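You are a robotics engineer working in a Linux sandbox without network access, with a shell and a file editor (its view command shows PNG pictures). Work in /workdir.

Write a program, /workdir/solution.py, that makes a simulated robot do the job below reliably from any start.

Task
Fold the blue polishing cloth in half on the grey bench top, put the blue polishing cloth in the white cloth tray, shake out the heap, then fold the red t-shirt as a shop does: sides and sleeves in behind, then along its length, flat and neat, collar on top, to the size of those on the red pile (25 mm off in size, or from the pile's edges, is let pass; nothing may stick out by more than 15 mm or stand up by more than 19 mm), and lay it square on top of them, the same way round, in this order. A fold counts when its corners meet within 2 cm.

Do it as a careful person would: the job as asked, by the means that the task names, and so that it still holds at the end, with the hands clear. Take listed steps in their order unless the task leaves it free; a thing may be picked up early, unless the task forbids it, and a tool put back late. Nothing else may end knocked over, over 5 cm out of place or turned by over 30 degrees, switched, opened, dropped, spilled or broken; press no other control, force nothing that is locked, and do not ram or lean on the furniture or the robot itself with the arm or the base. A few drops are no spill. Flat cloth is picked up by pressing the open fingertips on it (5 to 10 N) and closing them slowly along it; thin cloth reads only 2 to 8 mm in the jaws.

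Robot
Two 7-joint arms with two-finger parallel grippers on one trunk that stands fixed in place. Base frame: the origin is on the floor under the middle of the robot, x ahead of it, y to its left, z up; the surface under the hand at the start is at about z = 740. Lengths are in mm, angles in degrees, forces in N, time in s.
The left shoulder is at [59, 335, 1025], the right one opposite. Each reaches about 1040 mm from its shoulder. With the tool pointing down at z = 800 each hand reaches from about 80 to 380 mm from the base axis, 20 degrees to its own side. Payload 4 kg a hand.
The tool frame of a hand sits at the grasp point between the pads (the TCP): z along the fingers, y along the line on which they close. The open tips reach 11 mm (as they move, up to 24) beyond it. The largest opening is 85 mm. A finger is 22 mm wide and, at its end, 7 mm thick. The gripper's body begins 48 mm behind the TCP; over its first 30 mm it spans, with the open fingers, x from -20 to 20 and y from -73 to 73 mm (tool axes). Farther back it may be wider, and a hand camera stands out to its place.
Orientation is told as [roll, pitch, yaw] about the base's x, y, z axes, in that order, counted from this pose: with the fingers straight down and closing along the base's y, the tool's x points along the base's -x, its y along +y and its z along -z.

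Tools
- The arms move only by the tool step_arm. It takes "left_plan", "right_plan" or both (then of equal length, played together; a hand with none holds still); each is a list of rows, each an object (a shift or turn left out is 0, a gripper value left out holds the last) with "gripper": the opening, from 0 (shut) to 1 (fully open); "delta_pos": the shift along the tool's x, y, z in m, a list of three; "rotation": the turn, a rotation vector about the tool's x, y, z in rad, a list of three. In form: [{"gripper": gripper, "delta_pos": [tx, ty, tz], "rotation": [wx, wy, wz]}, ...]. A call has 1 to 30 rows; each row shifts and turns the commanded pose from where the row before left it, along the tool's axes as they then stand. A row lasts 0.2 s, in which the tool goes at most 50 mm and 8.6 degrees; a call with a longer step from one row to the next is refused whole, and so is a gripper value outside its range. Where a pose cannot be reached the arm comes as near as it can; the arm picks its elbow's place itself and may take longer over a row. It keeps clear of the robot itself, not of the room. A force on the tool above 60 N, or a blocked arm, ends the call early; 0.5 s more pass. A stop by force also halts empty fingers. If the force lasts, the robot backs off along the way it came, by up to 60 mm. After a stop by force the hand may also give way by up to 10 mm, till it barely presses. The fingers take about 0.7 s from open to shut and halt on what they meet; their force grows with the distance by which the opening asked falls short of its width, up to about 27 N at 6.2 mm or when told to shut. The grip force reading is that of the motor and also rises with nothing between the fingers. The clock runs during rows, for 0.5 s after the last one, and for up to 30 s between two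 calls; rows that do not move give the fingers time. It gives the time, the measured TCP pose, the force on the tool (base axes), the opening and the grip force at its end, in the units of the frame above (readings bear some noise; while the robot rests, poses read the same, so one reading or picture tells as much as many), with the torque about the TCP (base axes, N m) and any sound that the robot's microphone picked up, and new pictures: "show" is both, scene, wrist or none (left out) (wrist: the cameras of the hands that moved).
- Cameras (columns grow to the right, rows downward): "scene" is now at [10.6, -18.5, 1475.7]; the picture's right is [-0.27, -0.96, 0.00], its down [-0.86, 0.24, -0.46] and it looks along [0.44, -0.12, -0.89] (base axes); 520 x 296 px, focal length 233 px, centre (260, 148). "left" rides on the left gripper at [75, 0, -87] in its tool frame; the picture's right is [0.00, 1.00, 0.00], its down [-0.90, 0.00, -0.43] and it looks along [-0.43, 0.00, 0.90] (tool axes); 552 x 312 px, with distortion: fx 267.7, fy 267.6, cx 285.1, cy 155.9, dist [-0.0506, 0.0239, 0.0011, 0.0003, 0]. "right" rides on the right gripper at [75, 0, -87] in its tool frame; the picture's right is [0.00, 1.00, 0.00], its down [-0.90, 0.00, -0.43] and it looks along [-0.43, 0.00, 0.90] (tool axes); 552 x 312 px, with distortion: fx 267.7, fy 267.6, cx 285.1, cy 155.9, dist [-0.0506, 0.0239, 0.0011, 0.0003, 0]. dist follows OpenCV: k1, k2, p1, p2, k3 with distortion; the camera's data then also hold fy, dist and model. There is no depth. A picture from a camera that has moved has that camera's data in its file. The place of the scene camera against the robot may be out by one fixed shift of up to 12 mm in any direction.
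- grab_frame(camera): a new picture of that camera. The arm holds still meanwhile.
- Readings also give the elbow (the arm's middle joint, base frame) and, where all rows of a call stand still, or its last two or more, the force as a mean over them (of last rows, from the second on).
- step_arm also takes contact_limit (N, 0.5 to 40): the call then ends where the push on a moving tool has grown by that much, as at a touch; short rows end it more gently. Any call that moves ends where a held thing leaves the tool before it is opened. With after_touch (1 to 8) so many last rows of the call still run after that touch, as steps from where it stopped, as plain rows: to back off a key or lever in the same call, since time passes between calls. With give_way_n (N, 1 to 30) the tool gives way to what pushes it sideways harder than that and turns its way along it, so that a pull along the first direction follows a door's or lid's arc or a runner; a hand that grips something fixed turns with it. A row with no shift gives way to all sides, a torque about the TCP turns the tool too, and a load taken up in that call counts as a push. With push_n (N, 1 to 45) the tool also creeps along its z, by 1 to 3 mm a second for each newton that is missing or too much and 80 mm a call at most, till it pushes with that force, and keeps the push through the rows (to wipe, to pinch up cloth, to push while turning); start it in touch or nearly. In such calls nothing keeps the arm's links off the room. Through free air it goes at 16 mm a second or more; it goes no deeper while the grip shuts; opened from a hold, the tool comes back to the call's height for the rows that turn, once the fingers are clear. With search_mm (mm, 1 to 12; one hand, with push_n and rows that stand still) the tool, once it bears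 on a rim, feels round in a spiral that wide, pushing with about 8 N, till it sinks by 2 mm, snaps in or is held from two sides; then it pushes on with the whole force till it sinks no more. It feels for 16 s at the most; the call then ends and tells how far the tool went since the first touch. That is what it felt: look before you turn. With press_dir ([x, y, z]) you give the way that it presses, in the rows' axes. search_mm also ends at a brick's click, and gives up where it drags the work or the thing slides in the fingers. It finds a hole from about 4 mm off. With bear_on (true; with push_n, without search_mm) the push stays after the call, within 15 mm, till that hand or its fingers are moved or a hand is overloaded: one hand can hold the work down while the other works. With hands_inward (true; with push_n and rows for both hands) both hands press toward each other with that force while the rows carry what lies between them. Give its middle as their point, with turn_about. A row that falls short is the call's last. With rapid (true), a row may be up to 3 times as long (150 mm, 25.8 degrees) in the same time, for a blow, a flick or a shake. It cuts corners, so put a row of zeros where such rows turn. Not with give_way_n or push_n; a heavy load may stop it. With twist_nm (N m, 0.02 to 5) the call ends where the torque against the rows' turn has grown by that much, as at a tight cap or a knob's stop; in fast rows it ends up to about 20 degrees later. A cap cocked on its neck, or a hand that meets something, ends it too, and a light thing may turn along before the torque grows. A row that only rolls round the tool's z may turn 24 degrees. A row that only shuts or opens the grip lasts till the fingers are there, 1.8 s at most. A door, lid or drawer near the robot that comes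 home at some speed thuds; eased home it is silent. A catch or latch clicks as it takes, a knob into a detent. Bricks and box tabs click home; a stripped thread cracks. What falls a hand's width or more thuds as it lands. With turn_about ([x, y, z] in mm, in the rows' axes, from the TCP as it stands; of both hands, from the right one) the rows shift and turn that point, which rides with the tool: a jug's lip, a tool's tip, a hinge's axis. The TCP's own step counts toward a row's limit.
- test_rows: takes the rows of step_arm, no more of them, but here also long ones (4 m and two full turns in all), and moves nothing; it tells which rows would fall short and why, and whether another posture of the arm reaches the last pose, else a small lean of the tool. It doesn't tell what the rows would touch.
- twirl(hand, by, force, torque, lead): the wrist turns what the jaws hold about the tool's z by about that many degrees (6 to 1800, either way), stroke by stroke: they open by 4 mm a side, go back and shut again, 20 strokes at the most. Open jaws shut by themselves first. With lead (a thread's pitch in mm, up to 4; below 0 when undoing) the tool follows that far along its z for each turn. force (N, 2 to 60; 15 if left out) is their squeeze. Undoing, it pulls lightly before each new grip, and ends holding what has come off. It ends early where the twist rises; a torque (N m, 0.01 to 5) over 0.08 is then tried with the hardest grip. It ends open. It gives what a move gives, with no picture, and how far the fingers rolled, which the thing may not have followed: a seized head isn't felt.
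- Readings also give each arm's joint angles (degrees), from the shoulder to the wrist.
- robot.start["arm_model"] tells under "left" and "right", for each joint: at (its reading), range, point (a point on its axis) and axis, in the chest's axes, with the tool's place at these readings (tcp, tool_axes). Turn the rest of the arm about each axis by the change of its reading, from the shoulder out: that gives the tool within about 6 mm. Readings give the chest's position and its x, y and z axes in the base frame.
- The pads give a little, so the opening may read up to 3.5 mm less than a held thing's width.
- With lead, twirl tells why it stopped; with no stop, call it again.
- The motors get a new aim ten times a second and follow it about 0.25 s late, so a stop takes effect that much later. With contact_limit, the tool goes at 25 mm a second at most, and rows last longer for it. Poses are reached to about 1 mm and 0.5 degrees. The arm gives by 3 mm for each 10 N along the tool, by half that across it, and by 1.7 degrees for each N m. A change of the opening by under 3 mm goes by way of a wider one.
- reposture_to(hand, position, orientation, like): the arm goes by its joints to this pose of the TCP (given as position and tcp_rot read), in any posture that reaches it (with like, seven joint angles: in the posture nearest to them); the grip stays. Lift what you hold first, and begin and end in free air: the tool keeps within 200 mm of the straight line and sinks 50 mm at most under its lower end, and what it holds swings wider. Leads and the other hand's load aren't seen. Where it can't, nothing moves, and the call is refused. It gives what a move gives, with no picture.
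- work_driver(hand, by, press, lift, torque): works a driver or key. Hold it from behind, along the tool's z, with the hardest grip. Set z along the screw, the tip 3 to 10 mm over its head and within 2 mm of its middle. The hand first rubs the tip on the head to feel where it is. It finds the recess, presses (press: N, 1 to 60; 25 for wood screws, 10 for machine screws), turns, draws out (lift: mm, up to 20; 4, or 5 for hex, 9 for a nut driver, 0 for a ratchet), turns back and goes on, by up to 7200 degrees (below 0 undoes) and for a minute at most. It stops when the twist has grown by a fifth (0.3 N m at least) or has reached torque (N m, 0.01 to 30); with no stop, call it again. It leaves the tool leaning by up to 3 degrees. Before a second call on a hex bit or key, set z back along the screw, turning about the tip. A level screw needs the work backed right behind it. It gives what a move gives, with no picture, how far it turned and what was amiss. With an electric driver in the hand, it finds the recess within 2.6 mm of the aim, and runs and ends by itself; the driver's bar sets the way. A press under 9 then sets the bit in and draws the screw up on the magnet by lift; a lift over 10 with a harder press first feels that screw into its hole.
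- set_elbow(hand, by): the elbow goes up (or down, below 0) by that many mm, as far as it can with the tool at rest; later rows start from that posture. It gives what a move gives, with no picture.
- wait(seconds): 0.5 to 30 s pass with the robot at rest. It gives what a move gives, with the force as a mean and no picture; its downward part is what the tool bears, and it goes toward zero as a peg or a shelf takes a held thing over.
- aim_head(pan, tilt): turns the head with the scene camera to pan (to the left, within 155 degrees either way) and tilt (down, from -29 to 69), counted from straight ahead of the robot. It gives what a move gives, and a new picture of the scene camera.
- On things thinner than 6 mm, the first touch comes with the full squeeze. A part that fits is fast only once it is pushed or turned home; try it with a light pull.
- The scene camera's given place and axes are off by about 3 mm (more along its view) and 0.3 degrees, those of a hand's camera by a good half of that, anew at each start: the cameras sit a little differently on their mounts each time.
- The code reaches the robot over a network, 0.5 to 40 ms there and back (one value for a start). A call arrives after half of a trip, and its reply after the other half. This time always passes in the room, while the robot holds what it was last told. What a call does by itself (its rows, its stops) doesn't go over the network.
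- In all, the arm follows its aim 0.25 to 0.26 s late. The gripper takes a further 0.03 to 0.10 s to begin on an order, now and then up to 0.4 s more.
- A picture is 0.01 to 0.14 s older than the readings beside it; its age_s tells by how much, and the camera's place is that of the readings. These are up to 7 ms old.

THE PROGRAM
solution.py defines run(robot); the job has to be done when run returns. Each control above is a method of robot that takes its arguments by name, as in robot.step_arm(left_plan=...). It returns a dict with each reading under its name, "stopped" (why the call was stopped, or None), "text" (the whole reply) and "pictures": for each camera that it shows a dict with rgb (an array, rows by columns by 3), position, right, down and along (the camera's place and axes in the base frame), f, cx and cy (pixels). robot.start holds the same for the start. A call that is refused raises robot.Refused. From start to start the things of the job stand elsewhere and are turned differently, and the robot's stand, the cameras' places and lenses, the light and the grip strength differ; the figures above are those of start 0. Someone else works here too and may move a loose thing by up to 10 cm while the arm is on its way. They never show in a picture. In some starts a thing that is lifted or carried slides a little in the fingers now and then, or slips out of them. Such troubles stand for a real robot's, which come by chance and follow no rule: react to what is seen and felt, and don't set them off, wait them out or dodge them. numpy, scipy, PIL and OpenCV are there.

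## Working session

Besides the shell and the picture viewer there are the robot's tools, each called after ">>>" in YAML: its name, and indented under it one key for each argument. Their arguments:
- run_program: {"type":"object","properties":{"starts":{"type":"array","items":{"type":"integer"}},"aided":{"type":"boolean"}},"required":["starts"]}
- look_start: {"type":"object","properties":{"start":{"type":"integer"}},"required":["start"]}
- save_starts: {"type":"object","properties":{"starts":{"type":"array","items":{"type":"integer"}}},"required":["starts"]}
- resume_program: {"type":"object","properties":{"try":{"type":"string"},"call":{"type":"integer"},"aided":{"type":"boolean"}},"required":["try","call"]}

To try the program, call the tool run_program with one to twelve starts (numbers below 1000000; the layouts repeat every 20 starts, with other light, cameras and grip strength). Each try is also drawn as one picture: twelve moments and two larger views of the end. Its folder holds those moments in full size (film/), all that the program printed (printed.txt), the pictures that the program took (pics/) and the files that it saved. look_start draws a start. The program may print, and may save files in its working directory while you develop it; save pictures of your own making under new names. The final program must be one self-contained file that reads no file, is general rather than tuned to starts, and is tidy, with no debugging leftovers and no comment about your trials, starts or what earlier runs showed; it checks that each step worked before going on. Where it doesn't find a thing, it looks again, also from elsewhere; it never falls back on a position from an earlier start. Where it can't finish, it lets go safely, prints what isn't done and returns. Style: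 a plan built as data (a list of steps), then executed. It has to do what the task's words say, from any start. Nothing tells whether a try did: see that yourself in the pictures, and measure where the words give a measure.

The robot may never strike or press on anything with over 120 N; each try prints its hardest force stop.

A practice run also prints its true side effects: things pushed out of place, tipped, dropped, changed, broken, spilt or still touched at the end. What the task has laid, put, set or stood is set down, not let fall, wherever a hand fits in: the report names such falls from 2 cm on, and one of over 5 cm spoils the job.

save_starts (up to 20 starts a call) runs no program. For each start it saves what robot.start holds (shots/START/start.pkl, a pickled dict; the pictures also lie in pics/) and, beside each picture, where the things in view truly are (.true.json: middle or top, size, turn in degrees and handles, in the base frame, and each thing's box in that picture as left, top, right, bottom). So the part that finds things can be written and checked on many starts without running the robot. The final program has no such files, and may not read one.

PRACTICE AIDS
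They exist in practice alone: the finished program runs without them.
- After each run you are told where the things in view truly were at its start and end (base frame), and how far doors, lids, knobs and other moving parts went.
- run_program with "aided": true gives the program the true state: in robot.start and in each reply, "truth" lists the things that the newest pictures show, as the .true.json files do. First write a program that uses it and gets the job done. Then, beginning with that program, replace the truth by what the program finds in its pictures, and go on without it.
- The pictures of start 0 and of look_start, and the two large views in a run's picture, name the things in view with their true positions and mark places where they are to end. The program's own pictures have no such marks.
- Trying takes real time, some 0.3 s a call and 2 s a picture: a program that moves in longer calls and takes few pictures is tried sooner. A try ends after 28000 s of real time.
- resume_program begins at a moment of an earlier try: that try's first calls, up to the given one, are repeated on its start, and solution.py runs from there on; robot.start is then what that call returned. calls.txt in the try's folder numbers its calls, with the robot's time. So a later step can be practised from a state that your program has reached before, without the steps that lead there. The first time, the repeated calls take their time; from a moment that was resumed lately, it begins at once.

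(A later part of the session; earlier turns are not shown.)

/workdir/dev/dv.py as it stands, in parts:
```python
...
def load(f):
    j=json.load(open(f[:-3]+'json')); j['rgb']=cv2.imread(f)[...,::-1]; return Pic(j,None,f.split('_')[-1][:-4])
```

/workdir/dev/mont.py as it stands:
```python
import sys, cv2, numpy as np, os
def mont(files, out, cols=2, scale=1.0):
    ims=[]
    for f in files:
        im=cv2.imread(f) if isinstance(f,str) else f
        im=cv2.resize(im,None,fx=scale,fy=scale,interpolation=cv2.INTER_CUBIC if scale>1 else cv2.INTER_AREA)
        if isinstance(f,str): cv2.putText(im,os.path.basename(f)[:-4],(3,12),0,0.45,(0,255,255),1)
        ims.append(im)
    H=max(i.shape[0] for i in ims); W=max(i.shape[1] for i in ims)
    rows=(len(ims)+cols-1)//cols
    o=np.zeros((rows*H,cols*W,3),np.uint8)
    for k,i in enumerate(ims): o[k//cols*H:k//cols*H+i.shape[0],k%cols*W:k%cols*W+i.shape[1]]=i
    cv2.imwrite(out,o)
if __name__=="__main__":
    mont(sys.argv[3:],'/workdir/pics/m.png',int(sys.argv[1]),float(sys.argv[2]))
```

```bash
cd /workdir && cat src/g_shirt.py; cat dev/dbg.py
```

```text
SHIRT_LENGTH, SHIRT_WIDTH = 645.0, 450.0
HANG, LAID = vec(520, 555, BENCH_Z + 650), vec(455, -175, BENCH_Z + 6)
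TO_THE_RIGHT = range(-125, -64, 5)
PACKET_Z, PACKET_HEIGHT = PILE_Z + 17, 44.0
SPREADING = 18.0  # by how much the folded strip widens when it is lifted and laid again
ANY_DRAW, ODD_DRAW = (718, 722, 710, 700, 690), (670, np.inf, 0)


class ShirtJob(ClothJob):
    """The t-shirt."""

    def __init__(self, robot):
        super().__init__(robot)
        self.neck = None
        self.stacked = False

    def draw_out(self, shirt, tip):
        """Hangs the shirt from a tip and lays it out lengthwise. Returns where that tip ends."""
        p = at(shirt.inside(tip, 18))
        R = self.reaching("left", p)
        end = vec(325, -280, BENCH_Z)
        end[1] += max(0, 100 - self.pile.outside(end))

        def through(x, y, height, tilt, speed=48.0):
            return leg(speed, left=self.holding("left", vec(x, y, BENCH_Z + height), tilt))

        lift = [leg(left=tips_at(vec(min(p[0], 700), p[1], BENCH_Z + 200), R)), through(600, (p[1] + 300) / 2, 620, 55),
                through(690, 320, 830, 80), through(890, 410, 815, 80, 22)]
        # The way down begins shallow, so that the lowest tip trails instead of being folded under.
        lay = [through(720, 415, 748, 68, 46), through(570, 360, 677, 50, 46), through(470, 140, 445, 33),
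               through(end[0], end[1], 10, 25)]
        self.pinch({"left": Grip(p, R, 50)}, lift + lay)
        self.carry(*lift)
        self.carry(*lay)
        self.release({"left": toward(-112)}, 50)
        return end

    def throw(self, shirt, tips):
        """Hangs the shirt from two opposite tips, draws them apart, shakes it and lays it toward the robot."""
        top = vec(520, WORK_Y, BENCH_Z + 505)

        def laying(width):
            swing = [(590, 505), (660, 505), (715, 490), (745, 440), (745, 370)]
            end = vec(345, WORK_Y + 20, BENCH_Z + 8)
            over_pile = 28 * UP * (self.pile.outside(end - width * LEFT) < 85)
            return ([self.stretched(vec(x, WORK_Y, BENCH_Z + z), width * LEFT, 62, 150) for x, z in swing],
                    [self.stretched(vec(545, WORK_Y + 10, BENCH_Z + 180), width * LEFT, 45),
                     self.stretched(end + over_pile, width * LEFT - over_pile, 30)])

        grips, lift, _ = self.lifting(shirt, tips, 16, top, 62)
        apart = self.stretched(top, 400 * LEFT, 62, 5)
        self.pinch(grips, lift + [apart] + sum(laying(370), []))
        self.carry(*lift)
        self.go(apart, contact_limit=2.0)
        self.expect_held(HANDS)
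        width = norm(self.tips("left") - self.tips("right")) / 2 - 3
        log("RESULT width", 2 * width)
        self.carry(*self.shaking(self.pose), rapid=True)
        self.carry({**self.stretched(top, width * LEFT, 62), "rows": 4})
        swing, lay = laying(width)
        self.carry(*swing, rapid=True)
        self.carry(*lay)
        self.release({h: 0.5 * SIDE[h] * LEFT - 0.5 * AHEAD for h in HANDS}, 44)

    def unstack(self):
        """Takes the shirt off the pile again and sets it down on the bench."""
        p = at(self.pile.point(70, 60), PILE_Z + 14)
        R = self.reaching("right", p)
        legs = [leg(30, right=tips_at(p + 200 * UP, R)), leg(right=self.holding("right", p + vec(0, 60, 620), 65)),
                leg(right=self.holding("right", vec(620, 200, p[2] + 620), 65)),
                leg(right=self.holding("right", vec(520, -100, BENCH_Z + 25), 20))]
        self.begin([leg(left=self.watching("left"))], self.HALVES[:1])
        self.pinch({"right": Grip(p, R, 70)}, legs)
        self.carry(*legs[:1])
        self.stacked = False
        self.carry(*legs[1:])
        self.release({"right": -LEFT}, 60)

    def on_seam(self, side):
        """The point of the outline on a shoulder or the top of a sleeve, that far left of the shirt's middle line."""
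        seam = self.neck.point(-yoke_drop(side), side)
        return self.shirt.edge[np.argmin(np.linalg.norm(self.shirt.edge - seam, axis=1))]

    def untangle(self, tip, spans):
        """Draws the shirt out, again and again by its lowest tip, till it spans enough. Returns its two ends."""
        for count, enough in enumerate(spans):
            self.mind_time()
            end = self.draw_out(self.shirt, tip)
            self.shirt = shirt = self.find_shirt()
            tips = max(itertools.combinations(shirt.corners(1), 2), key=lambda pair: norm(pair[0] - pair[1]))
            log("RESULT span", norm(tips[0] - tips[1]))
            if norm(tips[0] - tips[1]) > enough:
                break
            tip = shirt.farthest_from(end)
            if count == 2:
                # A shirt that hangs from hem and collar by turns has its sleeves at the sides.
                sideways = across(flat(tip - end))
                tip = shirt.edge[np.argmax(np.abs((shirt.edge - shirt.centre) @ sideways))]
        return tips

    def shake_out(self):
        """Hangs and shakes the heap by its farthest tips until it lies face up with its neck and shoulders open."""
        if self.stacked:
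            self.unstack()
        self.shirt = self.find_shirt()
        tip, spans = self.shirt.farthest_from(self.shirt.centre), ANY_DRAW
        for angle in itertools.cycle((0, 40, -40)):
            tips = self.untangle(tip, spans)
            self.throw(self.shirt, tips)
            self.shirt = shirt = self.find_shirt()
            error, self.neck = find_neck(shirt, range(-70, 71, 5))
            log("RESULT neck", error, heading(self.neck.way), "area", shirt.area / 1000, "up" if self.face_up() else "down")
            found, face_up = error < 6.2 and 28 < abs(heading(self.neck.way)) < 58, self.face_up()
            smooth = found and error < min(5.2, shirt.area / 42000) and shirt.area > 196000
            if smooth and face_up:
                return
            if smooth or found and spans is ANY_DRAW:
                # Every draw turns the shirt over; after one from its left sleeve it is thrown face up.
                tip, spans = self.on_seam(-315 if face_up else 315), ODD_DRAW
            else:
                tip, spans = shirt.farthest_along(toward(angle)), ANY_DRAW

    def shoulder_grip(self, h, points, closing):
        """A pinch that closes as nearly along that line as the arm allows and does not stretch the yoke."""
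        p = points[h]

        def cost(angle):
            R = self.gripping(h, p, turn(UP, angle) @ closing)
            return abs(angle) / 2 + np.degrees(np.arccos(-0.9999 * R[2, 2])) + self.awkwardness(h, p, R)

        R = self.gripping(h, p, turn(UP, min(range(-80, 91, 10), key=cost)) @ closing)
        return Grip(p, R, 44, 22 * (R[:, 1] @ flat(points[OTHER[h]] - p)) * R[:, 1])

    def spread(self):
        """Hangs the shirt by its shoulders, draws them apart and lays it across the bench, collar to the right."""
        neck, points = self.neck, {h: at(self.shirt.inside(self.on_seam(190 * SIDE[h]), 14)) for h in HANDS}
        grips = {h: self.shoulder_grip(h, points, turn(UP, 15 * SIDE[h]) @ neck.way) for h in HANDS}
        held = {h: g.p + g.slide for h, g in grips.items()}
        middle, half = (held["left"] + held["right"]) / 2, (held["left"] - held["right"]) / 2
        line = heading(LAID - HANG) + 90
        angle = wrap(heading(half) - 90) + 90 - line

        def both(centre, turned, tilt, wider, speed=48.0):
            poses = {}
            tips = {h: centre + SIDE[h] * (norm(half) + wider) * toward(line + angle * (1 - turned)) for h in HANDS}
            for h, p in tips.items():
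                inward = max(np.interp(p[0], (330, 650), (75, 30)), -SIDE[h] * heading(p - self.chain[h].shoulder))
                yaw = heading(grips[h].R[:, 1]) + 90 - angle * turned
                poses[h] = self.holding(h, p, max(tilt, self.leaning(h, tips)), -SIDE[h] * inward, yaw)
            return leg(speed, **poses)

        over, low = vec(490, 130, HANG[2]), HANG - 125 * UP
        halfway = mix(over, HANG, 0.5)

        def laying(wider):
            hang = [both(mix(over, HANG, 0.8), 1, 70, wider, 30), both(HANG, 1, 70, wider, 15)]
            return hang + [{**hang[-1], "rows": 3}], [
                both(low, 1, 65, wider, 25), both(mix(low, LAID, 0.2) + 40 * UP, 1, 55, wider, 25),
                both(mix(low, LAID, 0.6), 1, 25, wider, 35), both(LAID, 1, 0, wider - 8, 35)]

        lift = [leg(30, **{h: tips_at(p + 60 * UP, grips[h].R) for h, p in held.items()})]
        lift += [both(mix(middle, over, s), 0.7 * s * s, 70 * s, 0) for s in (0.35, 0.6, 0.8, 1.0)]
        lift += [{**both(halfway, 0.9, 70, 0), "rows": rows} for rows in (1, 3)]
        apart = both(halfway, 0.9, 70, 40, 3)
        self.pinch(grips, lift + [apart] + sum(laying(20), []))
        self.carry(*lift)
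        self.go(apart, contact_limit=2.0)
        self.expect_held(HANDS)
        wider = norm(self.tips("left") - self.tips("right")) / 2 - norm(half) - 7
        log("RESULT wider", wider, 2 * (wider + norm(half)))
        for legs in laying(wider):
            self.carry(*legs)
        self.release({h: -0.7 * LEFT + 0.3 * SIDE[h] * AHEAD for h in HANDS}, 40)

    def face_up(self):
        """Whether the print on the chest or the deep front neckline is to be seen."""
        chest = Box(self.neck.point(-230, 0), self.neck.way, 260, 300)
        printed = ((self.view.light > 1.15) & self.shirt.mask & (chest.outside(GRID) < 0)).sum() * CELL ** 2
        red, side = self.view.colour[..., 0] + 0.01, np.arange(-44.0, 45.0, 4)[:, None]
        shade = ndimage.grey_closing(red, 5) / red - 1
        necklines = [self.neck.point(depth * (np.abs(side / 68) ** 2.4 - 1), side + shift)
                     for depth in range(62, 96, 2) for shift in range(-12, 13, 3)]
        return printed > 60 or np.percentile(sample(shade, necklines), 25, axis=1).max() > 0.018

    def hem_corners(self):
        way = self.neck.way
        return {side: at(self.shirt.farthest_along(side * across(way) - way)) for side in (1, -1)}

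    def survey_shirt(self, reach=115.0):
        """Looks steeply down on the shirt where it has been spread. Returns by how much its yoke is out of shape."""
        self.shirt = self.find_shirt(self.look(left=self.view_pose("left", vec(510, 310, BENCH_Z), 580, -90, 10),
                                               right=self.view_pose("right", vec(480, -35, BENCH_Z), 580, 90, 14)))
        error, self.neck = find_neck(self.shirt, TO_THE_RIGHT, reach)
        return error

    def lay_flat(self):
        """Spreads the shirt by its shoulders till it lies smooth, with its collar to the right."""
        for _ in range(2):
            self.spread()
            error = self.survey_shirt(150)
            hem = self.neck.local(np.array(list(self.hem_corners().values())))
            (length, skew), width = hem.mean(0), norm(hem[0] - hem[1])
            log("RESULT flat", error, heading(self.neck.way), "up" if self.face_up() else "down", "hem", length, skew, width, "area", self.shirt.area / 1000)
            if error > 4.6 or self.shirt.area < 285000 or not self.face_up():
                break
            straight = abs(skew) < 75 and abs(wrap(heading(self.neck.way) - heading(LAID - HANG))) < 13
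            if error < 4.1 and straight and width > SHIRT_WIDTH - 50 and abs(length + SHIRT_LENGTH) < 38:
                return
        raise Failed("the t-shirt does not come to lie flat")

    def fold_side(self, side, shoulder, hem):
        """Lifts the fold line of one side, so that the side and its sleeve hang, and lays the body back over them."""
        line = flat(hem - shoulder)
        ends = {h: self.shirt.crossing((shoulder + hem) / 2, SIDE[h] * line) for h in HANDS}
        out = -side * across(line)
        points = {"left": ends["left"] - 17 * line, "right": ends["right"] + 18 * line}
        grips = {h: Grip(p, self.gripping(h, p, out), {"left": 58, "right": 44}[h]) for h, p in points.items()}
        drag, pull = 14, 22

        def both(height, lean, speed, rows=1, pull=0.0, drag=0.0):
            places = {h: p + height * (UP - out) + 5 * UP + drag * out + SIDE[h] * pull * line for h, p in points.items()}
            return leg(speed, rows, **{h: tips_at(p, self.rolled(h, p, grips[h].R, -out, lean)) for h, p in places.items()})

        hang = 200
        legs = [both(30, 0, 15, 1, pull / 2), both(hang + 35, 0, 30, 1, pull), both(hang + 30, 0, 5, 3, pull), both(hang - 40, 5, 18, 1, pull),
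                both(12, 25, 24, 1, pull, drag), both(0, 30, 6, 1, 2, drag)]
        self.pinch(grips, legs)
        log("RESULT fold", side, "held", self.opening("left"), self.opening("right"))
        self.carry(*legs[:3])
        self.carry(*legs[3:])
        self.release({h: out + 0.2 * SIDE[h] * line for h in HANDS}, 24)

    def sides(self, depths):
        """The shirt's far and near edges at these distances below the collar, and the way toward the collar."""
        way = self.shirt.box(self.neck.way).way
        return [np.array([self.shirt.crossing(self.neck.centre - d * way, s * across(way)) for d in depths])
                for s in (1, -1)] + [way]

    def fold_far_side(self):
        hem, half = self.hem_corners(), (self.pile.width - SPREADING) / 2
        self.fold_side(1, self.neck.point(-yoke_drop(half), half), mix(hem[-1], hem[1], 0.5 + half / SHIRT_WIDTH))

    def fold_near_side(self):
        self.survey_shirt()
        far, _, way = self.sides((90, 590))
        self.fold_side(-1, *(far - (self.pile.width - SPREADING + 2) * across(way)))

    def check_strip(self):
        error = self.survey_shirt()
        far, near, way = self.sides((70, 200, 360, 500, 590))
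        widths, middles = (far - near) @ across(way), ((far + near) / 2 - self.neck.centre) @ across(way)
        log("RESULT strip", error, middles, widths, "top", TRUTH.get("red t-shirt", {}).get("top_z"))
        if error > 4.5 or np.abs(widths - self.pile.width).max() > 30 or np.abs(middles).max() > 28:
            raise Failed("the t-shirt's sides do not lie folded in")

    def stack(self):
        """Lifts the strip at its cross fold, so that the hem's half hangs behind, and lays it on the pile."""
        self.find_pile()
        pile, neck, strip, hem = self.pile, self.neck, self.shirt.box(-LEFT), self.hem_corners()
        line = flat(across(neck.way) + flat(hem[1] - hem[-1]))
        opening, half, length = 80, 62, pile.length + 20
        ridge = opening / 2 - 6
        middle = sum(self.shirt.crossing(neck.centre - length * strip.way, side * line) for side in (1, -1)) / 2
        points = {h: middle + half * SIDE[h] * line for h in HANDS}
        end = pile.point(ridge - 6 - pile.length / 2, 0) + 14 * UP
        needed = self.reaching("left", end + half * across(pile.way), heading(pile.way) - 90)
        tilts = {"left": max(30, np.degrees(np.arccos(-0.9999 * needed[2, 2]))), "right": 28}
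        grips = {h: Grip(p, self.reaching(h, p, heading(-SIDE[h] * line), tilts[h]), opening) for h, p in points.items()}
        angle = wrap(heading(across(pile.way)) - heading(line))
        hang = length - ridge

        def both(centre, half, turned, lean, speed=35.0, rows=1):
            yaw, poses = turn(UP, angle * turned), {}
            for h in HANDS:
                p, R = centre + SIDE[h] * half * (yaw @ line), yaw @ grips[h].R
                axes = self.giving(h, p, R, -across(yaw @ line), lean)
                poses[h] = tips_at(p + 12 * ((axes - R)[:, 2] @ yaw @ line) * (yaw @ line), axes)
            return leg(speed, rows, **poses)

        top = middle + vec(0, -120, hang + 25)
        start = end + hang * pile.way + hang * UP
        over = start + 25 * UP

        def laying(half):
            return ([both(top + (over - top) * s + 25 * (1 - s) * UP, half, t, 50 * s) for s, t in ((0.25, 0.6), (0.5, 0.9), (0.75, 1), (1, 1))],
                    [both(over, half, 1, 50, 5, 4)] +
                    [both(start + (end - start) * s, half, 1, 50 + (30 - 50) * s, 20) for s in (0.05, 0.25, 0.5, 0.75, 1)])

        taut = half + 3
        lift = [both(middle + 60 * UP, half + 2, 0, 0, 15), both(top, taut, 0.15, 0, 30)]
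        carry, lay = laying(taut)
        self.pinch(grips, lift + carry + lay, None, 9)
        held = self.opening("left"), self.opening("right")
        self.carry(*lift)
        log("RESULT mid", "held", *held, self.opening("left"), self.opening("right"), "apart", 2 * taut)
        self.carry(*carry)
        self.snap("scene")
        self.carry(*lay)
        self.stacked = True
        self.release({h: 0.3 * SIDE[h] * across(pile.way) - pile.way for h in HANDS}, 28)

    def pat(self, places):
        """Pats the shirt on the pile with the open fingertips; places holds (along, left, opening)."""
        pile = self.pile
        R = self.reaching("right", pile.centre, heading(pile.way))

        def over(place, height, speed=48.0):
            p = pile.point(*place[:2]) + height * UP
            return leg(speed, right=tips_at(p, self.nearest("right", p, R), place[2]))

        first = leg(left=self.watching("left"), **over(places[0], 160)["poses"])
        legs = [over(place, *step) for place in places for step in ((62,), (13, 17), (13,), (62, 25))]
        self.begin([first] + legs[1::4])
        self.move(*legs, over(places[-1], 160))

    def smooth_packet(self):
        """Pats the shirt all over, and again more closely over its sleeves while it stands high."""
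        half = self.pile.length / 2
        rows = np.linspace(20 - half, half - 45, 7)
        self.pat([(along, 88, 60) for along in rows] + [(along, 0, 30) for along in rows[-2::-1]]
                 + [(along, -88, 60) for along in rows])
        for limit, shift in ((PACKET_HEIGHT - 4, 0), (PACKET_HEIGHT - 1, -17)):
            if self.packet_height() <= limit:
                break
            rows = np.linspace(10, half - 35, 5) + shift
            self.pat([(along, 90 + shift, 22) for along in rows] + [(along, 25 + shift, 28) for along in rows[::-1]]
                     + [(along, -65 + shift, 50) for along in rows])

    def packet_height(self):
        """How high the shirt stands above the pile, seen level from the side."""
        pile, R = self.pile, aim(heading(self.pile.way) - 90, 50, 180)
        above, level = (leg(left=(pile.point(0, left) + height * UP - R @ CAMERA_PLACE, R, WIDE))
                        for left, height in ((540, 160), (480, 44)))
        self.begin([above, level], self.HALVES[:1])
        self.move(level)
        picture = self.snap("left")[0]
        self.move(above)
        heights = np.arange(20.0, 100.0)
        plane = pile.point(np.arange(-180.0, 181.0, 2)[:, None], 0) + heights[:, None, None] * UP
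        red = reddish(picture.warp(picture.colour, picture.project(plane)))
        log_side(self, picture)
        log("RESULT height", PILE_Z + heights[np.argmax(red.sum(1) < 3)], "top", TRUTH.get("red t-shirt", {}).get("top_z"))
        return heights[np.argmax(red.sum(1) < 3)]

    def check_square(self):
        pile = self.pile
        packet, printed = self.see_pile(PACKET_Z)
        off, box = pile.extents(packet.edge) - self.pile_extents, packet.box(pile.way)
        error, neck = find_neck(packet, heading(pile.way) + np.arange(-10, 11, 5), 100)
        sticking_out = np.abs(box.local(packet.edge)[:, 1]).max() - box.width / 2
        log("RESULT packet off", off.T.ravel(), "size", off[1] - off[0], "out", sticking_out, "neck", error, pile.local(neck.centre), "top", TRUTH.get("red t-shirt", {}).get("top_z"))
        if (np.abs([*off, off[1] - off[0]]).max() > 24 or sticking_out > 15 or len(printed) < 300
                or error > 5 or abs(pile.local(neck.centre)[1]) > 32):
            raise Failed("the t-shirt does not lie neat and square on the pile")

    def check_flat(self):
        if self.packet_height() > PACKET_HEIGHT:
            raise Failed("a part of the t-shirt stands up")


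# ================================================================ development aids
import os, re, time, pickle, traceback
np.set_printoptions(precision=0, suppress=True, linewidth=200)
_T0 = time.time()
TRUTH = {}
_N = [0]
def log(*a):
    with open("log.txt", "a") as f: print(*[round(x, 1) if isinstance(x, float) else x for x in a], file=f)
def start_no():
    m = re.search(r"start(\d+)", os.getcwd())
    return int(m.group(1)) if m else 0
def _s(x): return str(np.round(np.array(x)).astype(int).tolist()).replace(" ", "")
def _note(r):
    for t in r.get("truth") or []:
        key = t["name"]
        if "top" in t or key == "folded red t-shirt" and t["centre"][2] < 768: continue
        old, TRUTH[key] = TRUTH.get(key), t
        k = "own_corners" if "own_corners" in t else "centre"
        if old is None or np.abs(np.array(old[k]) - t[k]).max() > 2.5:
            C = np.array(t[k])
            if "blue" in key: log("   T blue gap", _s(C[0] - C[3]), _s(C[1] - C[2]), "c", _s(t["centre"]), "top", t["top_z"])
            elif key == "red t-shirt": log("   T shirt", _s(C), "neck", _s(t["neck"]), "top", t["top_z"], "open", t["lies_open"])
            elif any(w in key for w in ("tray", "shirt")): log("   T", key, _s(C), t.get("yaw"), t.get("size"))
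_call = Arms.call
def _logged(self, name, **kw):
    who = [f.name for f in traceback.extract_stack()[:-1] if f.name not in ("go", "move", "run", "<module>", "<lambda>", "look") and f.name[0] != "_"][-2:]
    try:
        r = _call(self, name, **kw)
    except Exception as e:
        log("REFUSED", name, who, e)
        raise
    _N[0] += 1
    if name != "grab_frame":
        hands = [h for h in HANDS if h + "_plan" in kw or kw.get("hand") == h]
        n = max([len(kw.get(h + "_plan", [])) for h in HANDS])
        extra = [l for l in r["text"].split("\n") if not l.startswith(("left_", "right_", "t:", "chest", "head", "pictures", "stops so far")) and "allow a turn" not in l]
        log(f"[{_N[0]} {time.time()-_T0:.0f}s t={r.get('t')}] {'/'.join(who)} {name if name != 'step_arm' else n}",
            *[f"| {h[0]} {_s(r[h+'_position'])} F{[round(v,1) for v in self.force(h).tolist()]} o{r[h+'_opening']} j{_s(r[h+'_joint angles'])}".replace(", ", ",") for h in hands],
            *["\n    ! " + l.replace("hand out of reach, approached as far as the arm can", "short").replace("(1 is at the shoulder)", "") for l in extra])
    _note(r)
    return r
Arms.call = _logged
_init = Arms.__init__
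def _init2(self, robot):
    if "arm_model" not in robot.start:
        robot.start["arm_model"] = pickle.load(open("/workdir/shots/0/start.pkl", "rb"))["arm_model"]
    _note(robot.start)
    _init(self, robot)
Arms.__init__ = _init2
_begin0 = Arms.begin
def _begin(self, *a, **k):
    c = _begin0(self, *a, **k)
    if c > float(os.environ.get("COST", 45)): log("   plan cost", round(c, 1))
    return c
Arms.begin = _begin
_search0 = Bench.search
def _search(self, what, finder, pictures=None):
    def _finder(pictures):
        z = {"pile": PILE_Z}.get(what, 744)
        name = f"v{_N[0]:03d}_{what.split()[-1].split('-')[-1]}"
        cv2.imwrite(name + ".jpg", np.clip(TopView(pictures, z).colour * 140, 0, 255).astype(np.uint8)[::-1, ::-1, ::-1], [cv2.IMWRITE_JPEG_QUALITY, 97])
        found = finder(pictures)
        b = found if isinstance(found, Box) else None if found is None else (found[0] if isinstance(found, tuple) else found).box()
        log("   see", name, *([_s(b.centre), round(heading(b.way), 1), round(b.length), round(b.width)] if b else ["NOTHING"]))
        return found
    return _search0(self, what, _finder, pictures)
Bench.search = _search

_choose0 = Arms.choose
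def _choose(self, legs, halves=Arms.HALVES):
    cost, ways = _choose0(self, legs, halves)
    if cost > 45:
        a, b = ways["left"][3], ways["right"][3]
        g = (np.linalg.norm(a[:, :, None] - b[:, None], axis=-1) - Chain.RADII[:, None] - Chain.RADII).min((1, 2))
        sh = [((x - vec(SHELF_X, SHELF_LEFT, SHELF_Z)) * vec(1, -1, 1)).min(-1) + Chain.RADII for x in (a, b)]
        log("   plan cost parts", ways["left"][0], ways["right"][0], "gap", g.min(), g.argmin(), len(g), "shelf", *[(round(s.max()), s.max(1).argmax().item()) for s in sh])
    return cost, ways
Arms.choose = _choose
```

```bash
cd /workdir && for d in runs/022_*; do echo "== $d"; grep -E "RESULT packet|RESULT height|RESULT FAILED" $d/log.txt | tail -4 | cut -c1-170; grep "T shirt" $d/log.txt | tail -1 | cut -c1-220; grep "T folded" $d/log.txt | head -2; grep "see v.*pile" $d/log.txt | tail -2; done; cat dev/pv.py; cat dev/sum.sh; ls runs/022_start132
```

```text
== runs/022_start132
RESULT FAILED check_square the t-shirt does not lie neat and square on the pile
RESULT height 821.0 top 820.0
RESULT packet off [-5.  5. -0. 17.] size [10. 17.] out 9.3 neck 2.0 [189.  17.] top 820.0
RESULT height 822.0 top 820.0
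   T shirt [[556,-450,792],[563,-547,795],[519,-492,802],[506,-491,797]] neck [591,-491,789] top 820.0 open 0.3
   T folded red t-shirt [434,-525,777] -83.0 [286.0, 372.0, 20.0]
   see v390_pile [426,-523,784] 6.6 343 276
   see v419_pile [425,-515,801] 7.9 346 282
== runs/022_start133
RESULT packet off [ -4.   6. -16.  -3.] size [10. 13.] out 13.4 neck 2.9 [192. -14.] top 829.0
RESULT height 836.0 top 829.0
RESULT FAILED check_flat a part of the t-shirt stands up
RESULT FAILED shake_out it takes too long
   T shirt [[397,98,768],[305,450,746],[385,149,776],[351,-295,764]] neck [542,-67,742] top 800.0 open 0.3
   T folded red t-shirt [497,-549,777] -82.0 [286.0, 372.0, 20.0]
   see v270_pile [491,-549,784] 7.4 340 274
   see v313_pile [492,-550,801] 6.0 349 272
== runs/022_start134
RESULT height 828.0 top 822.0
RESULT height 827.0 top 821.0
RESULT packet off [ -2.   6. -18.   1.] size [ 8. 20.] out 11.5 neck 1.2 [190. -15.] top 821.0
RESULT height 827.0 top 821.0
   T shirt [[583,-511,790],[563,-582,796],[558,-525,803],[497,-540,802]] neck [605,-592,790] top 821.0 open 0.3
   T folded red t-shirt [455,-528,777] -106.0 [286.0, 372.0, 20.0]
   see v149_pile [449,-526,784] -16.9 341 274
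   see v187_pile [450,-529,801] -18.7 345 279
== runs/022_start135
RESULT FAILED lay_flat the t-shirt does not come to lie flat
RESULT height 823.0 top 822.0
RESULT packet off [-3.  2.  6. 23.] size [ 5. 17.] out 8.0 neck 1.6 [186.  18.] top 822.0
RESULT height 823.0 top 822.0
   T shirt [[586,-535,789],[555,-641,788],[542,-559,792],[508,-573,799]] neck [614,-593,789] top 822.0 open 0.3
   T folded red t-shirt [460,-560,777] -110.0 [286.0, 372.0, 20.0]
   see v395_pile [453,-554,784] -20.3 341 274
   see v425_pile [455,-544,801] -17.9 341 282
== runs/022_start136
RESULT FAILED lay_flat the t-shirt does not come to lie flat
RESULT FAILED lay_flat the t-shirt does not come to lie flat
RESULT FAILED fold_near_side the cloth does not lie as it should
   T shirt [[293,479,742],[180,382,723],[178,-118,732],[357,46,756]] neck [457,-188,742] top 793.0 open 0.4
   T folded red t-shirt [480,-575,777] -82.0 [286.0, 372.0, 20.0]
   see v007_pile [478,-576,784] 6.3 324 294
   see v009_pile [471,-577,784] 7.4 340 274
== runs/022_start137
RESULT FAILED check_square the t-shirt does not lie neat and square on the pile
RESULT height 824.0 top 820.0
RESULT packet off [-4. -4. -5. 11.] size [ 0. 16.] out 8.4 neck 2.6 [182.   7.] top 820.0
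RESULT height 823.0 top 820.0
   T shirt [[625,-505,799],[624,-660,799],[566,-615,794],[554,-595,793]] neck [649,-606,793] top 821.0 open 0.3
   T folded red t-shirt [508,-615,777] -87.0 [286.0, 372.0, 20.0]
   see v289_pile [498,-619,784] 2.6 339 274
   see v319_pile [494,-618,801] 3.2 337 283
== runs/022_start138
RESULT height 823.0 top 819.0
RESULT packet off [ -5.   3. -11.   6.] size [ 8. 17.] out 6.8 neck 2.3 [187.  -5.] top 819.0
RESULT height 823.0 top 819.0
   T shirt [[547,-470,791],[539,-571,792],[502,-484,806],[487,-500,797]] neck [588,-528,789] top 828.0 open 0.3
   T folded red t-shirt [427,-536,777] -84.0 [286.0, 372.0, 20.0]
   see v203_pile [419,-535,784] 4.9 340 275
   see v230_pile [417,-533,801] 3.8 345 283
== runs/022_start139
RESULT height 823.0 top 823.0
RESULT packet off [-2. 12.  4. 17.] size [14. 14.] out 7.6 neck 2.5 [193.  15.] top 823.0
RESULT height 822.0 top 823.0
   T shirt [[591,-413,791],[625,-505,795],[577,-512,796],[561,-486,792]] neck [653,-464,789] top 827.0 open 0.3
   T folded red t-shirt [497,-528,777] -73.0 [286.0, 372.0, 20.0]
   see v245_pile [491,-526,784] 16.6 339 273
   see v273_pile [492,-518,801] 18.2 344 278
== runs/022_start140
RESULT height 822.0 top 819.0
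RESULT packet off [ -8.  -0. -16.  -3.] size [ 8. 13.] out 7.5 neck 2.9 [187. -12.] top 819.0
RESULT height 822.0 top 819.0
   T shirt [[583,-568,792],[552,-639,794],[517,-533,808],[502,-601,793]] neck [594,-625,789] top 822.0 open 0.3
   T folded red t-shirt [447,-571,777] -101.0 [286.0, 372.0, 20.0]
   see v168_pile [436,-570,784] -11.6 341 274
   see v196_pile [431,-575,801] -13.4 346 276
== runs/022_start141
RESULT height 824.0 top 821.0
RESULT packet off [-7.  2. -4.  1.] size [9. 6.] out 6.9 neck 2.0 [183.  -0.] top 821.0
RESULT height 824.0 top 821.0
   T shirt [[590,-450,797],[630,-536,796],[585,-514,805],[549,-477,794]] neck [644,-495,789] top 826.0 open 0.3
   T folded red t-shirt [495,-524,777] -77.0 [286.0, 372.0, 20.0]
   see v187_pile [487,-528,784] 12.0 340 274
   see v215_pile [484,-529,801] 13.3 340 276
== runs/022_start142
RESULT FAILED fold_cloth the left hand holds nothing
RESULT FAILED fold_cloth the left hand holds nothing
RESULT FAILED fold_cloth the left hand holds nothing
RESULT FAILED fold_cloth the left hand holds nothing
   T shirt [[560,-193,742],[535,-175,742],[566,-105,766],[555,-113,741]] neck [448,-144,827] top 906.0 open 0.1
   T folded red t-shirt [521,-539,777] -101.0 [286.0, 372.0, 20.0]
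   see v007_pile [505,-528,784] -12.5 351 280
   see v009_pile [513,-537,784] -11.7 339 273
== runs/022_start143
RESULT height 825.0 top 821.0
RESULT height 822.0 top 820.0
RESULT packet off [ 2. 13. -3.  6.] size [11.  9.] out 7.8 neck 1.8 [198.  14.] top 820.0
RESULT height 821.0 top 820.0
   T shirt [[609,-547,792],[569,-680,799],[541,-548,804],[552,-627,798]] neck [635,-591,789] top 821.0 open 0.3
   T folded red t-shirt [464,-589,777] -95.0 [286.0, 372.0, 20.0]
   see v190_pile [459,-590,784] -5.7 340 274
   see v232_pile [467,-590,801] -5.8 349 275
"""packets: pv.py run starts..."""
import os,sys,glob,cv2,re,numpy as np
from mont import mont
ims=[]
for n in sys.argv[2:]:
    d=f'/workdir/runs/{sys.argv[1]}_start{n}' if ':' not in n else '/workdir/runs/%s_start%s'%tuple(n.split(':'))
    sides=sorted(glob.glob(d+'/side*.jpg')); step=''; k=0; mid=''
    for l in open(d+'/log.txt'):
        if l.startswith('STEP'): step=l.split()[1]
        if l.startswith('RESULT mid'): mid=l.split()[-1]
        m=re.match(r'\s+see (v\d+_pile) (\S+) (\S+) (\d+) (\d+)',l)
        if m and step=='stack': P=m
        if m: last=m
        if l.startswith('RESULT packet'):
            c=eval(P[2]); u,v=(538-c[1])/2,(1026-c[0])/2; s=1.7
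            M=cv2.getRotationMatrix2D((u,v),-float(P[3]),s); M[:,2]+=(175-u,205-v)
            im=cv2.warpAffine(cv2.imread(f'{d}/{last[1]}.jpg'),M,(350,410),flags=cv2.INTER_CUBIC)
            im=np.clip(im*1.35,0,255).astype(np.uint8)
            cv2.rectangle(im,(int(175-68.5*s),int(205-95*s)),(int(175+68.5*s),int(205+85*s)),(0,255,0),1)
            cv2.putText(im,f'{n} apart {mid} top {l.split()[-1]}',(3,14),0,0.5,(0,255,255),1)
            side=cv2.imread(sides[k]) if k<len(sides) else np.zeros((312,552,3),np.uint8); k+=1
            if str(k) in os.environ.get("K","123456789"): ims.append(np.vstack([im,np.clip(side[:190,:350]*1.35,0,255).astype(np.uint8)]))
mont(ims,'/workdir/pics/m.png',int(os.environ.get("C",4)))
#!/bin/bash
r=$1; shift
for n in "$@"; do echo -n "== $n: "; sed -n "/STEP ${FROM:-}/,\$p" /workdir/runs/${r}_start$n/log.txt | grep -E 'RESULT|! ' | grep -v 'as much as was asked' | grep -E "${G:-.}" | sed -E 's/RESULT //; s/; the commanded pose.*//; s/ +/ /g; s/([0-9]{2,})\.[0-9]/\1/g; s/, /,/g' | cut -c1-${W:-100} | tr '\n' ';'; echo; done
calls.txt
film
film.png
log.txt
pics
printed.txt
side292.jpg
side417.jpg
side423.jpg
solution.py
v007_pile.jpg
v009_pile.jpg
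v013_cloth.jpg
v013_tray.jpg
v015_cloth.jpg
v017_cloth.jpg
v019_cloth.jpg
v035_cloth.jpg
v037_tray.jpg
v045_tray.jpg
v047_cloth.jpg
v059_cloth.jpg
v059_tray.jpg
v063_tray.jpg
v073_tray.jpg
v078_shirt.jpg
v092_shirt.jpg
v105_shirt.jpg
v116_shirt.jpg
v134_shirt.jpg
v153_shirt.jpg
v160_shirt.jpg
v173_shirt.jpg
v191_shirt.jpg
v205_shirt.jpg
v224_shirt.jpg
v243_shirt.jpg
v255_shirt.jpg
v267_shirt.jpg
v269_pile.jpg
v296_pile.jpg
v314_shirt.jpg
v327_shirt.jpg
v345_shirt.jpg
v365_shirt.jpg
v377_shirt.jpg
v388_shirt.jpg
v390_pile.jpg
v419_pile.jpg
v426_tray.jpg
v436_tray.jpg
v438_tray.jpg
v447_tray.jpg
v449_cloth.jpg
v449_tray.jpg
```

```bash
cd /workdir && python - <<'E'
import json,glob
for f in sorted(glob.glob('shots/0/pics/*.true.json'))[:1]:
    for t in json.load(open(f)) if isinstance(json.load(open(f)),list) else json.load(open(f)).get('things',[]):
        print(t)
E
ls dev; cat dev/fake.py | head -120
```

```text
{'name': 'blue polishing cloth', 'centre': [722.0, 288.0, 741.0], 'corners': [[589.0, 169.0, 741.0], [842.0, 162.0, 741.0], [846.0, 412.0, 741.0], [594.0, 419.0, 742.0]], 'top_z': 743.0, 'own_corners': [[594.0, 419.0, 742.0], [589.0, 169.0, 741.0], [842.0, 162.0, 741.0], [846.0, 412.0, 741.0]], 'lies_open': 1.0, 'box': [219, 158, 362, 266]}
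{'name': 'grey bench top', 'top': [598.0, -165.0, 740.0], 'size': [1330.0, 780.0], 'yaw': -90.0}
{'name': 'white cloth tray', 'top': [427.0, 221.0, 744.0], 'size': [310.0, 190.0], 'yaw': -101.0}
{'name': 'red t-shirt', 'centre': [462.0, -133.0, 784.0], 'corners': [[396.0, -278.0, 747.0], [570.0, -204.0, 750.0], [525.0, -57.0, 801.0], [372.0, -62.0, 743.0]], 'top_z': 884.0, 'own_corners': [[368.0, -140.0, 743.0], [472.0, -114.0, 742.0], [381.0, -258.0, 752.0], [393.0, -73.0, 741.0]], 'lies_open': 0.12, 'neck': [571.0, -164.0, 744.0], 'box': [-1, 17, 85, 173]}
{'name': 'white cloth tray', 'centre': [427.0, 221.0, 752.0], 'size': [320.0, 200.0, 25.0], 'yaw': -101.0, 'tilt': 0, 'foot_top_z': [740.0, 765.0], 'box': [122, -8, 368, 144]}
base0.py
bs.sh
bstat.py
bv.py
bv2.py
bv3.py
bv4.py
bv5.py
bv6.py
bv7.py
dbg.py
dry.sh
dstat.py
dstat2.py
dstat3.py
dv.py
e10.py
e11.py
e12.py
e13.py
e14.py
e15.py
e16.py
e17.py
e18.py
e2.py
e3.py
e4.py
e5.py
e6.py
e7.py
e8.py
e9.py
ed.py
fake.py
fv.sh
hv.py
k1.py
k2.py
k3.py
lib.py
lv.py
mont.py
pv.py
sum.sh
sv.sh
t1.py
t10.py
t11.py
t12.py
t13.py
t14.py
t15.py
t16.py
t17.py
t18.py
t19.py
t2.py
t20.py
t21.py
t22.py
t23.py
t24.py
t25.py
t26.py
t27.py
t28.py
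t3.py
t4.py
t5.py
t6.py
t7.py
t8.py
t9.py
tv.py
uv.sh
va.py
views.py
vis.py
wv.py
"""Kinematic stand-in for the robot with flat drawn pictures, for dry runs."""
import pickle, json, numpy as np, cv2, traceback
from scipy.spatial.transform import Rotation as Rot
_h=[(225,0),(228,390),(280,365),(360,495),(210,587),(140,614),(86,633),(68,645),(48,632),(25,624)]
T=np.array([(-225,0)]+_h+[(-x,y) for x,y in _h[:0:-1]],float)
def rect(c,a,l,w):
    u=np.array([np.cos(np.radians(a)),np.sin(np.radians(a))]); v=np.array([-u[1],u[0]])
    return np.array([c[:2]+u*l/2*i+v*w/2*j for i,j in((1,1),(1,-1),(-1,-1),(-1,1))])
def place(P,a,b,A,B,side):
    u=(b-a)/np.linalg.norm(b-a); U=(B-A)/np.linalg.norm(B-A)
    v=np.array([-u[1],u[0]]); v*=np.sign((T.mean(0)-a)@v); W=np.array([-U[1],U[0]]); W*=np.sign(W@side)
    return (A+B)/2+np.outer((P-(a+b)/2)@u,U)+np.outer((P-(a+b)/2)@v,W)
PR=rect(np.array([0,400.]),0,130,90)
class Fake:
    class Refused(Exception): pass
    def __init__(self, S, n=0):
        self.S=S; self.n=n
        self.start=pickle.load(open(f'/workdir/shots/{n}/start.pkl','rb'))
        self.c={h:S.Chain(self.start,h) for h in S.HANDS}
        self.q={h:self.c[h].q0.copy() for h in S.HANDS}
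        self.cmd={h:self.c[h].forward(self.q[h])[:2] for h in S.HANDS}
        self.o={h:85.0 for h in S.HANDS}; self.t=0; self.pics=self.start['pictures']
        tr=[t for t in json.load(open(f'/workdir/shots/{n}/pics/000_scene.true.json'))['things'] if 'tray' in t['name'] and 'centre' in t][0]
        pc,pa=[((441,-568),-12),((487,-525),12),((434,-590),-13),((441,-611),3),((514,-534),-12),((456,-587),-5),((500,-600),10),((491,-575),18),((460,-609),8),((474,-542),-22),((405,-578),0),((483,-555),-12)][n%12]; pc=np.array(pc,float)
        self.P=dict(tray=rect(np.array(tr['centre']),tr['yaw'],304,184),pile=rect(pc,pa,330,280),pp=rect(pc-90*S.toward(pa)[:2],pa,80,120),
            blue=np.array([(594,419),(589,169),(842,162),(846,412)],float),shirt=np.array([(370,-60),(600,-120),(500,-250),(380,-280)],float))
        self.throws=0
    def released(self,hands):
        S=self.S; names=[f.name for f in traceback.extract_stack()]
        tip={h:(self.cmd[h][0]+24*self.cmd[h][1][:,2])[:2] for h in S.HANDS}; L,R=tip['left'],tip['right']; X=np.array([1.,0])
        a=S.heading(L-R)-90
        if 'let_go' in names: return
        if 'halve' in names or 'stow_cloth' in names: self.P['blue']=rect((L+R)/2+50*S.toward(a)[:2],a,125,250)
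        elif 'slide_tray' in names:
            y=self.cmd['right'][1][:2,1]; y=y*np.sign(y[1]); self.P['tray']=rect(R+157*y,S.heading(y),304,184)
            if 'fetch_tray' not in names: self.P['blue']=rect(R+157*y,S.heading(y),250,125)
        elif 'draw_out' in names: self.P['shirt']=L+np.array([(0,-15),(260,300),(330,670),(80,400)]); self.P.pop('print',0)
        elif 'throw' in names:
            s=1 if self.n%2 else -1; self.throws+=1; self.up=(self.n//2+self.throws)%2
            P=np.array([(228,390)]+_h[2:]+[(-x,y) for x,y in _h[:0:-1]]+[(-225,0)],float)
            args=(T[0],T[4],*((L,R) if s>0 else (R,L)),X); k=np.array([-1,1]); m=(L+R)*(1,0)
            f=lambda Q:place(Q,*args) if place(P,*args)[:,0].mean()>L[0] else place(Q,*args)*k+m
            self.P['shirt']=f(P); self.first=True
            if self.up: self.P['print']=f(PR)
        elif 'spread' in names:
            if 'turn_face_up' in names:
                o=(L+R)/2-(0,575); self.P['shirt']=o+np.maximum(T,(-999,230)); self.P['print']=o+PR; self.first=False; return
            if not self.first: self.up=1
            self.first=False; self.o0=(L+R)/2+(0,575); self.Q=T.copy()
            self.P['shirt']=self.o0+T*(1,-1); self.P.pop('print',0)
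            if self.up: self.P['print']=self.o0+PR*(1,-1)
        elif 'fold_side' in names:
            s=np.sign(L[0]-self.o0[0]); self.Q[:,0]=s*np.minimum(s*self.Q[:,0],140); self.P['shirt']=self.o0+self.Q*(1,-1)
        elif 'stack' in names: self.P.pop('shirt',0); self.P.pop('print',0)
        elif 'unstack' in names: self.P['shirt']=np.array([(370,-60),(600,-120),(500,-250),(380,-280)],float); self.S.ShirtJob.check_square=lambda j:None; self.S.PLAN[9]=self.S.PLAN[9]._replace(actions=[])
        elif hasattr(S,'fake_released'): S.fake_released(self,names,L,R)
    def reply(self,text=''):
        r=dict(self.start); r['text']=text or 't:'; r['t']=round(self.t,1); r['pictures']={}
        for h in self.S.HANDS:
            p,R,_,_=self.c[h].forward(self.q[h])
            r[h+'_position']=p.round(1).tolist(); r[h+'_tcp_rot']=Rot.from_matrix(R@self.S.FINGERS_DOWN).as_euler('xyz',degrees=True).tolist()
            r[h+'_joint angles']=np.degrees(self.q[h]).tolist(); r[h+'_opening']=round(max(3.0,self.o[h]),1)
            d=self.S.tips_at(self.S.at(p),R,self.o[h])[0][2]-p[2]
            r[h+'_wrist_force']=[0,0,max(0,(d+3)*1.4)]
        return r
    def step_arm(self,left_plan=None,right_plan=None,rapid=False,**k):
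        text=[]; plans={h:p for h,p in (('left',left_plan),('right',right_plan)) if p}
        n=max(map(len,plans.values())); worst={h:0 for h in plans}; gap=1e9; fast=0
        for i in range(n):
            opening=[h for h in plans if self.o[h]==0 and plans[h][i]['gripper']>0]
            if opening: self.released(opening)
            for h,plan in plans.items():
                row=plan[i]; p,R=self.cmd[h]
                assert np.linalg.norm(row['delta_pos'])<=0.05*(3 if rapid else 1)+1e-9 and np.degrees(np.linalg.norm(row['rotation']))<=8.6*(3 if rapid else 1)
                self.cmd[h]=(p+R@np.array(row['delta_pos'])*1000,R@Rot.from_rotvec(row['rotation']).as_matrix())
                q=self.q[h]; self.q[h],m=self.c[h].follow(self.q[h],*self.cmd[h],10); worst[h]=max(worst[h],m); self.o[h]=row['gripper']*85
                fast=max(fast,np.degrees(np.abs(q-self.q[h]).max()))
            a,b=(self.c[h].spheres(self.q[h]) for h in self.S.HANDS); Rr=self.S.Chain.RADII
            gap=min(gap,(np.linalg.norm(a[:,None]-b,axis=-1)-Rr[:,None]-Rr).min())
        text=[f'MISS {h} {m:.0f}' for h,m in worst.items() if m>3]+([f'GAP {gap:.0f}'] if gap<25 else [])+([f'FAST {fast:.0f}'] if fast>13 else [])
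        self.t+=n*.2+.5
        return self.reply('\n'.join(text))
    def reposture_to(self,hand,position,orientation,like):
        self.t+=np.abs(np.degrees(self.q[hand])-like).max()/20
        self.q[hand]=np.radians(like); self.cmd[hand]=self.c[hand].forward(self.q[hand])[:2]
        return self.reply()
    def aim_head(self,**k): return self.reply()
    def grab_frame(self,camera):
        d=dict(self.pics[camera]); d['dist']=None
        if camera!='scene':
            p,R=self.c[camera].forward(self.q[camera])[:2]
            d.update(position=p+R@[75,0,-87],right=R@[0,1,0],down=R@[-.9026,0,-.4305],along=R@[-.4305,0,.9026])
        tex=np.full((1200,1800,3),130,np.uint8)
        for k,c in dict(tray=(220,220,220),pile=(120,45,42),pp=(220,210,190),blue=(70,120,160),shirt=(120,45,42),print=(220,210,190)).items():
            if k in self.P: cv2.fillPoly(tex,[np.round(self.P[k][:,::-1]+(1000,0)).astype(np.int32)],c)
        K=np.array([[d['f'],0,d['cx']],[0,d['f'],d['cy']],[0,0,1]]); A=np.array([d['right'],d['down'],d['along']])
        H=K@A@np.c_[[0,1,0],[1,0,0],np.array([0,-1000,743])-d['position']]
        d['rgb']=cv2.warpPerspective(tex,H,d['rgb'].shape[1::-1],borderValue=(130,130,130))
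        T4=self.P['tray']; rim=np.c_[rect(T4.mean(0),self.S.heading(T4[0]-T4[3]),318,198),[765]*4]; q=(rim-d['position'])@(K@A).T
        if q[:,2].min()>20: cv2.polylines(d['rgb'],[np.round(q[:,:2]/q[:,2:]).astype(np.int32)],True,(120,120,120),5); cv2.polylines(d['rgb'],[np.round(q[:,:2]/q[:,2:]).astype(np.int32)],True,(220,220,220),1)
        return {'pictures':{camera:d},'text':'','stopped':None}
    def wait(self,seconds): self.t+=seconds; return self.reply()
if __name__=='__main__':
    import sys,os,importlib.util,shutil
    n=int(sys.argv[1]); d=f'/tmp/fake_start{n}'; shutil.rmtree(d,ignore_errors=True); os.makedirs(d); os.chdir(d)
    sp=importlib.util.spec_from_file_location('S','/workdir/solution.py'); S=importlib.util.module_from_spec(sp); sp.loader.exec_module(S)
    S.run(Fake(S,n%20))
```

```bash
cd /workdir && grep -n "stack/carry\|RESULT mid" runs/022_start141/log.txt | cut -c1-90; sed -n 190,205p runs/022_start141/calls.txt | cut -c1-150; awk 'length>120{print FILENAME": "FNR": "length}' src/*.py; cat dev/ed.py; python -c "import pyflakes; print('pyflakes')"; python -c "import pycodestyle"; cat dev/dv.py
```

```text
259:[196 1975s t=511.6] stack/carry 16 | l [566,21,1118] F[-3.2,-1.1,-0.8] o6.6 j[-5,59,-8
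261:RESULT mid held 7.4 8.0 6.6 7.1 apart 130
262:[197 2039s t=516.8] stack/carry 23 | l [633,-417,1160] F[0.4,-5.2,0.3] o6.3 j[62,62,-6
264:[199 2128s t=523.3] stack/carry 30 | l [332,-486,832] F[1.2,-0.9,1.0] o6.3 j[62,73,-42
190 499.5 s step_arm
191 500.8 s step_arm
192 502.5 s step_arm
193 503.2 s step_arm
194 503.9 s step_arm
195 507.9 s step_arm
196 511.6 s step_arm
197 516.8 s step_arm
198 516.8 s grab_frame
199 523.3 s step_arm
200 526.6 s step_arm
201 533.6 s step_arm
202 534.3 s step_arm
203 541.0 s step_arm
204 547.6 s step_arm
205 554.2 s step_arm
src/c_vision.py: 126: 121
src/c_vision.py: 170: 123
src/c_vision.py: 212: 123
src/f_cloth.py: 55: 121
src/f_cloth.py: 140: 121
src/f_cloth.py: 164: 125
src/f_cloth.py: 191: 128
src/g_shirt.py: 114: 124
src/g_shirt.py: 205: 157
src/g_shirt.py: 223: 122
src/g_shirt.py: 224: 124
src/g_shirt.py: 227: 143
src/g_shirt.py: 270: 121
src/g_shirt.py: 287: 145
src/g_shirt.py: 289: 123
src/g_shirt.py: 344: 123
src/g_shirt.py: 353: 183
def sub(f,a,b,n=1):
    s=open(f).read(); assert a in s,(f,a); open(f,'w').write(s.replace(a,b,n))
def between(f,a,b,new):
    s=open(f).read(); i=s.index(a); j=s.index(b,i+1) if b else len(s); open(f,'w').write(s[:i]+new+s[j:])
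import json, glob, sys, pickle, os
sys.path.insert(0,'/workdir/dev')
for _f in sorted(glob.glob('/workdir/src/*.py')): exec(compile(open(_f).read(),_f,'exec'))
np.set_printoptions(precision=1, suppress=True, linewidth=200)
from mont import mont
def show(ims,cols=2,scale=1): mont([i[...,::-1] if not isinstance(i,str) else i for i in ims],'/workdir/pics/m.png',cols,scale)
class R0:
    def __init__(s,n): s.start=pickle.load(open(f'/workdir/shots/{n}/start.pkl','rb'))
def img(c): return np.ascontiguousarray(np.clip(c*128,0,255).astype(np.uint8)[::-1,::-1])
_A=None
class Pic(Picture):
    def unhidden(self,size,arms,camera):
        global _A
        _A=_A or Arms(R0(0))
        return Picture.unhidden(Picture(_A.robot.start['pictures'][camera],_A,camera),size,_A,camera) if camera!='scene' else np.ones(size,np.float32)
def pics_of(d):
    """call number -> loader"""
    calls=[int(l.split()[0]) for l in open(d+'/calls.txt') if 'grab_frame' in l or 'aim_head' in l]
    return dict(zip(calls,[f for f in sorted(glob.glob(d+'/pics/*.png')) if '/000_' not in f]))
def load(f):
    j=json.load(open(f[:-3]+'json')); j['rgb']=cv2.imread(f)[...,::-1]; return Pic(j,None,f.split('_')[-1][:-4])Traceback (most recent call last):
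  File "<string>", line 1, in <module>
    import pyflakes; print('pyflakes')
    ^^^^^^^^^^^^^^^
ModuleNotFoundError: No module named 'pyflakes'
Traceback (most recent call last):
  File "<string>", line 1, in <module>
    import pycodestyle
ModuleNotFoundError: No module named 'pycodestyle'
```

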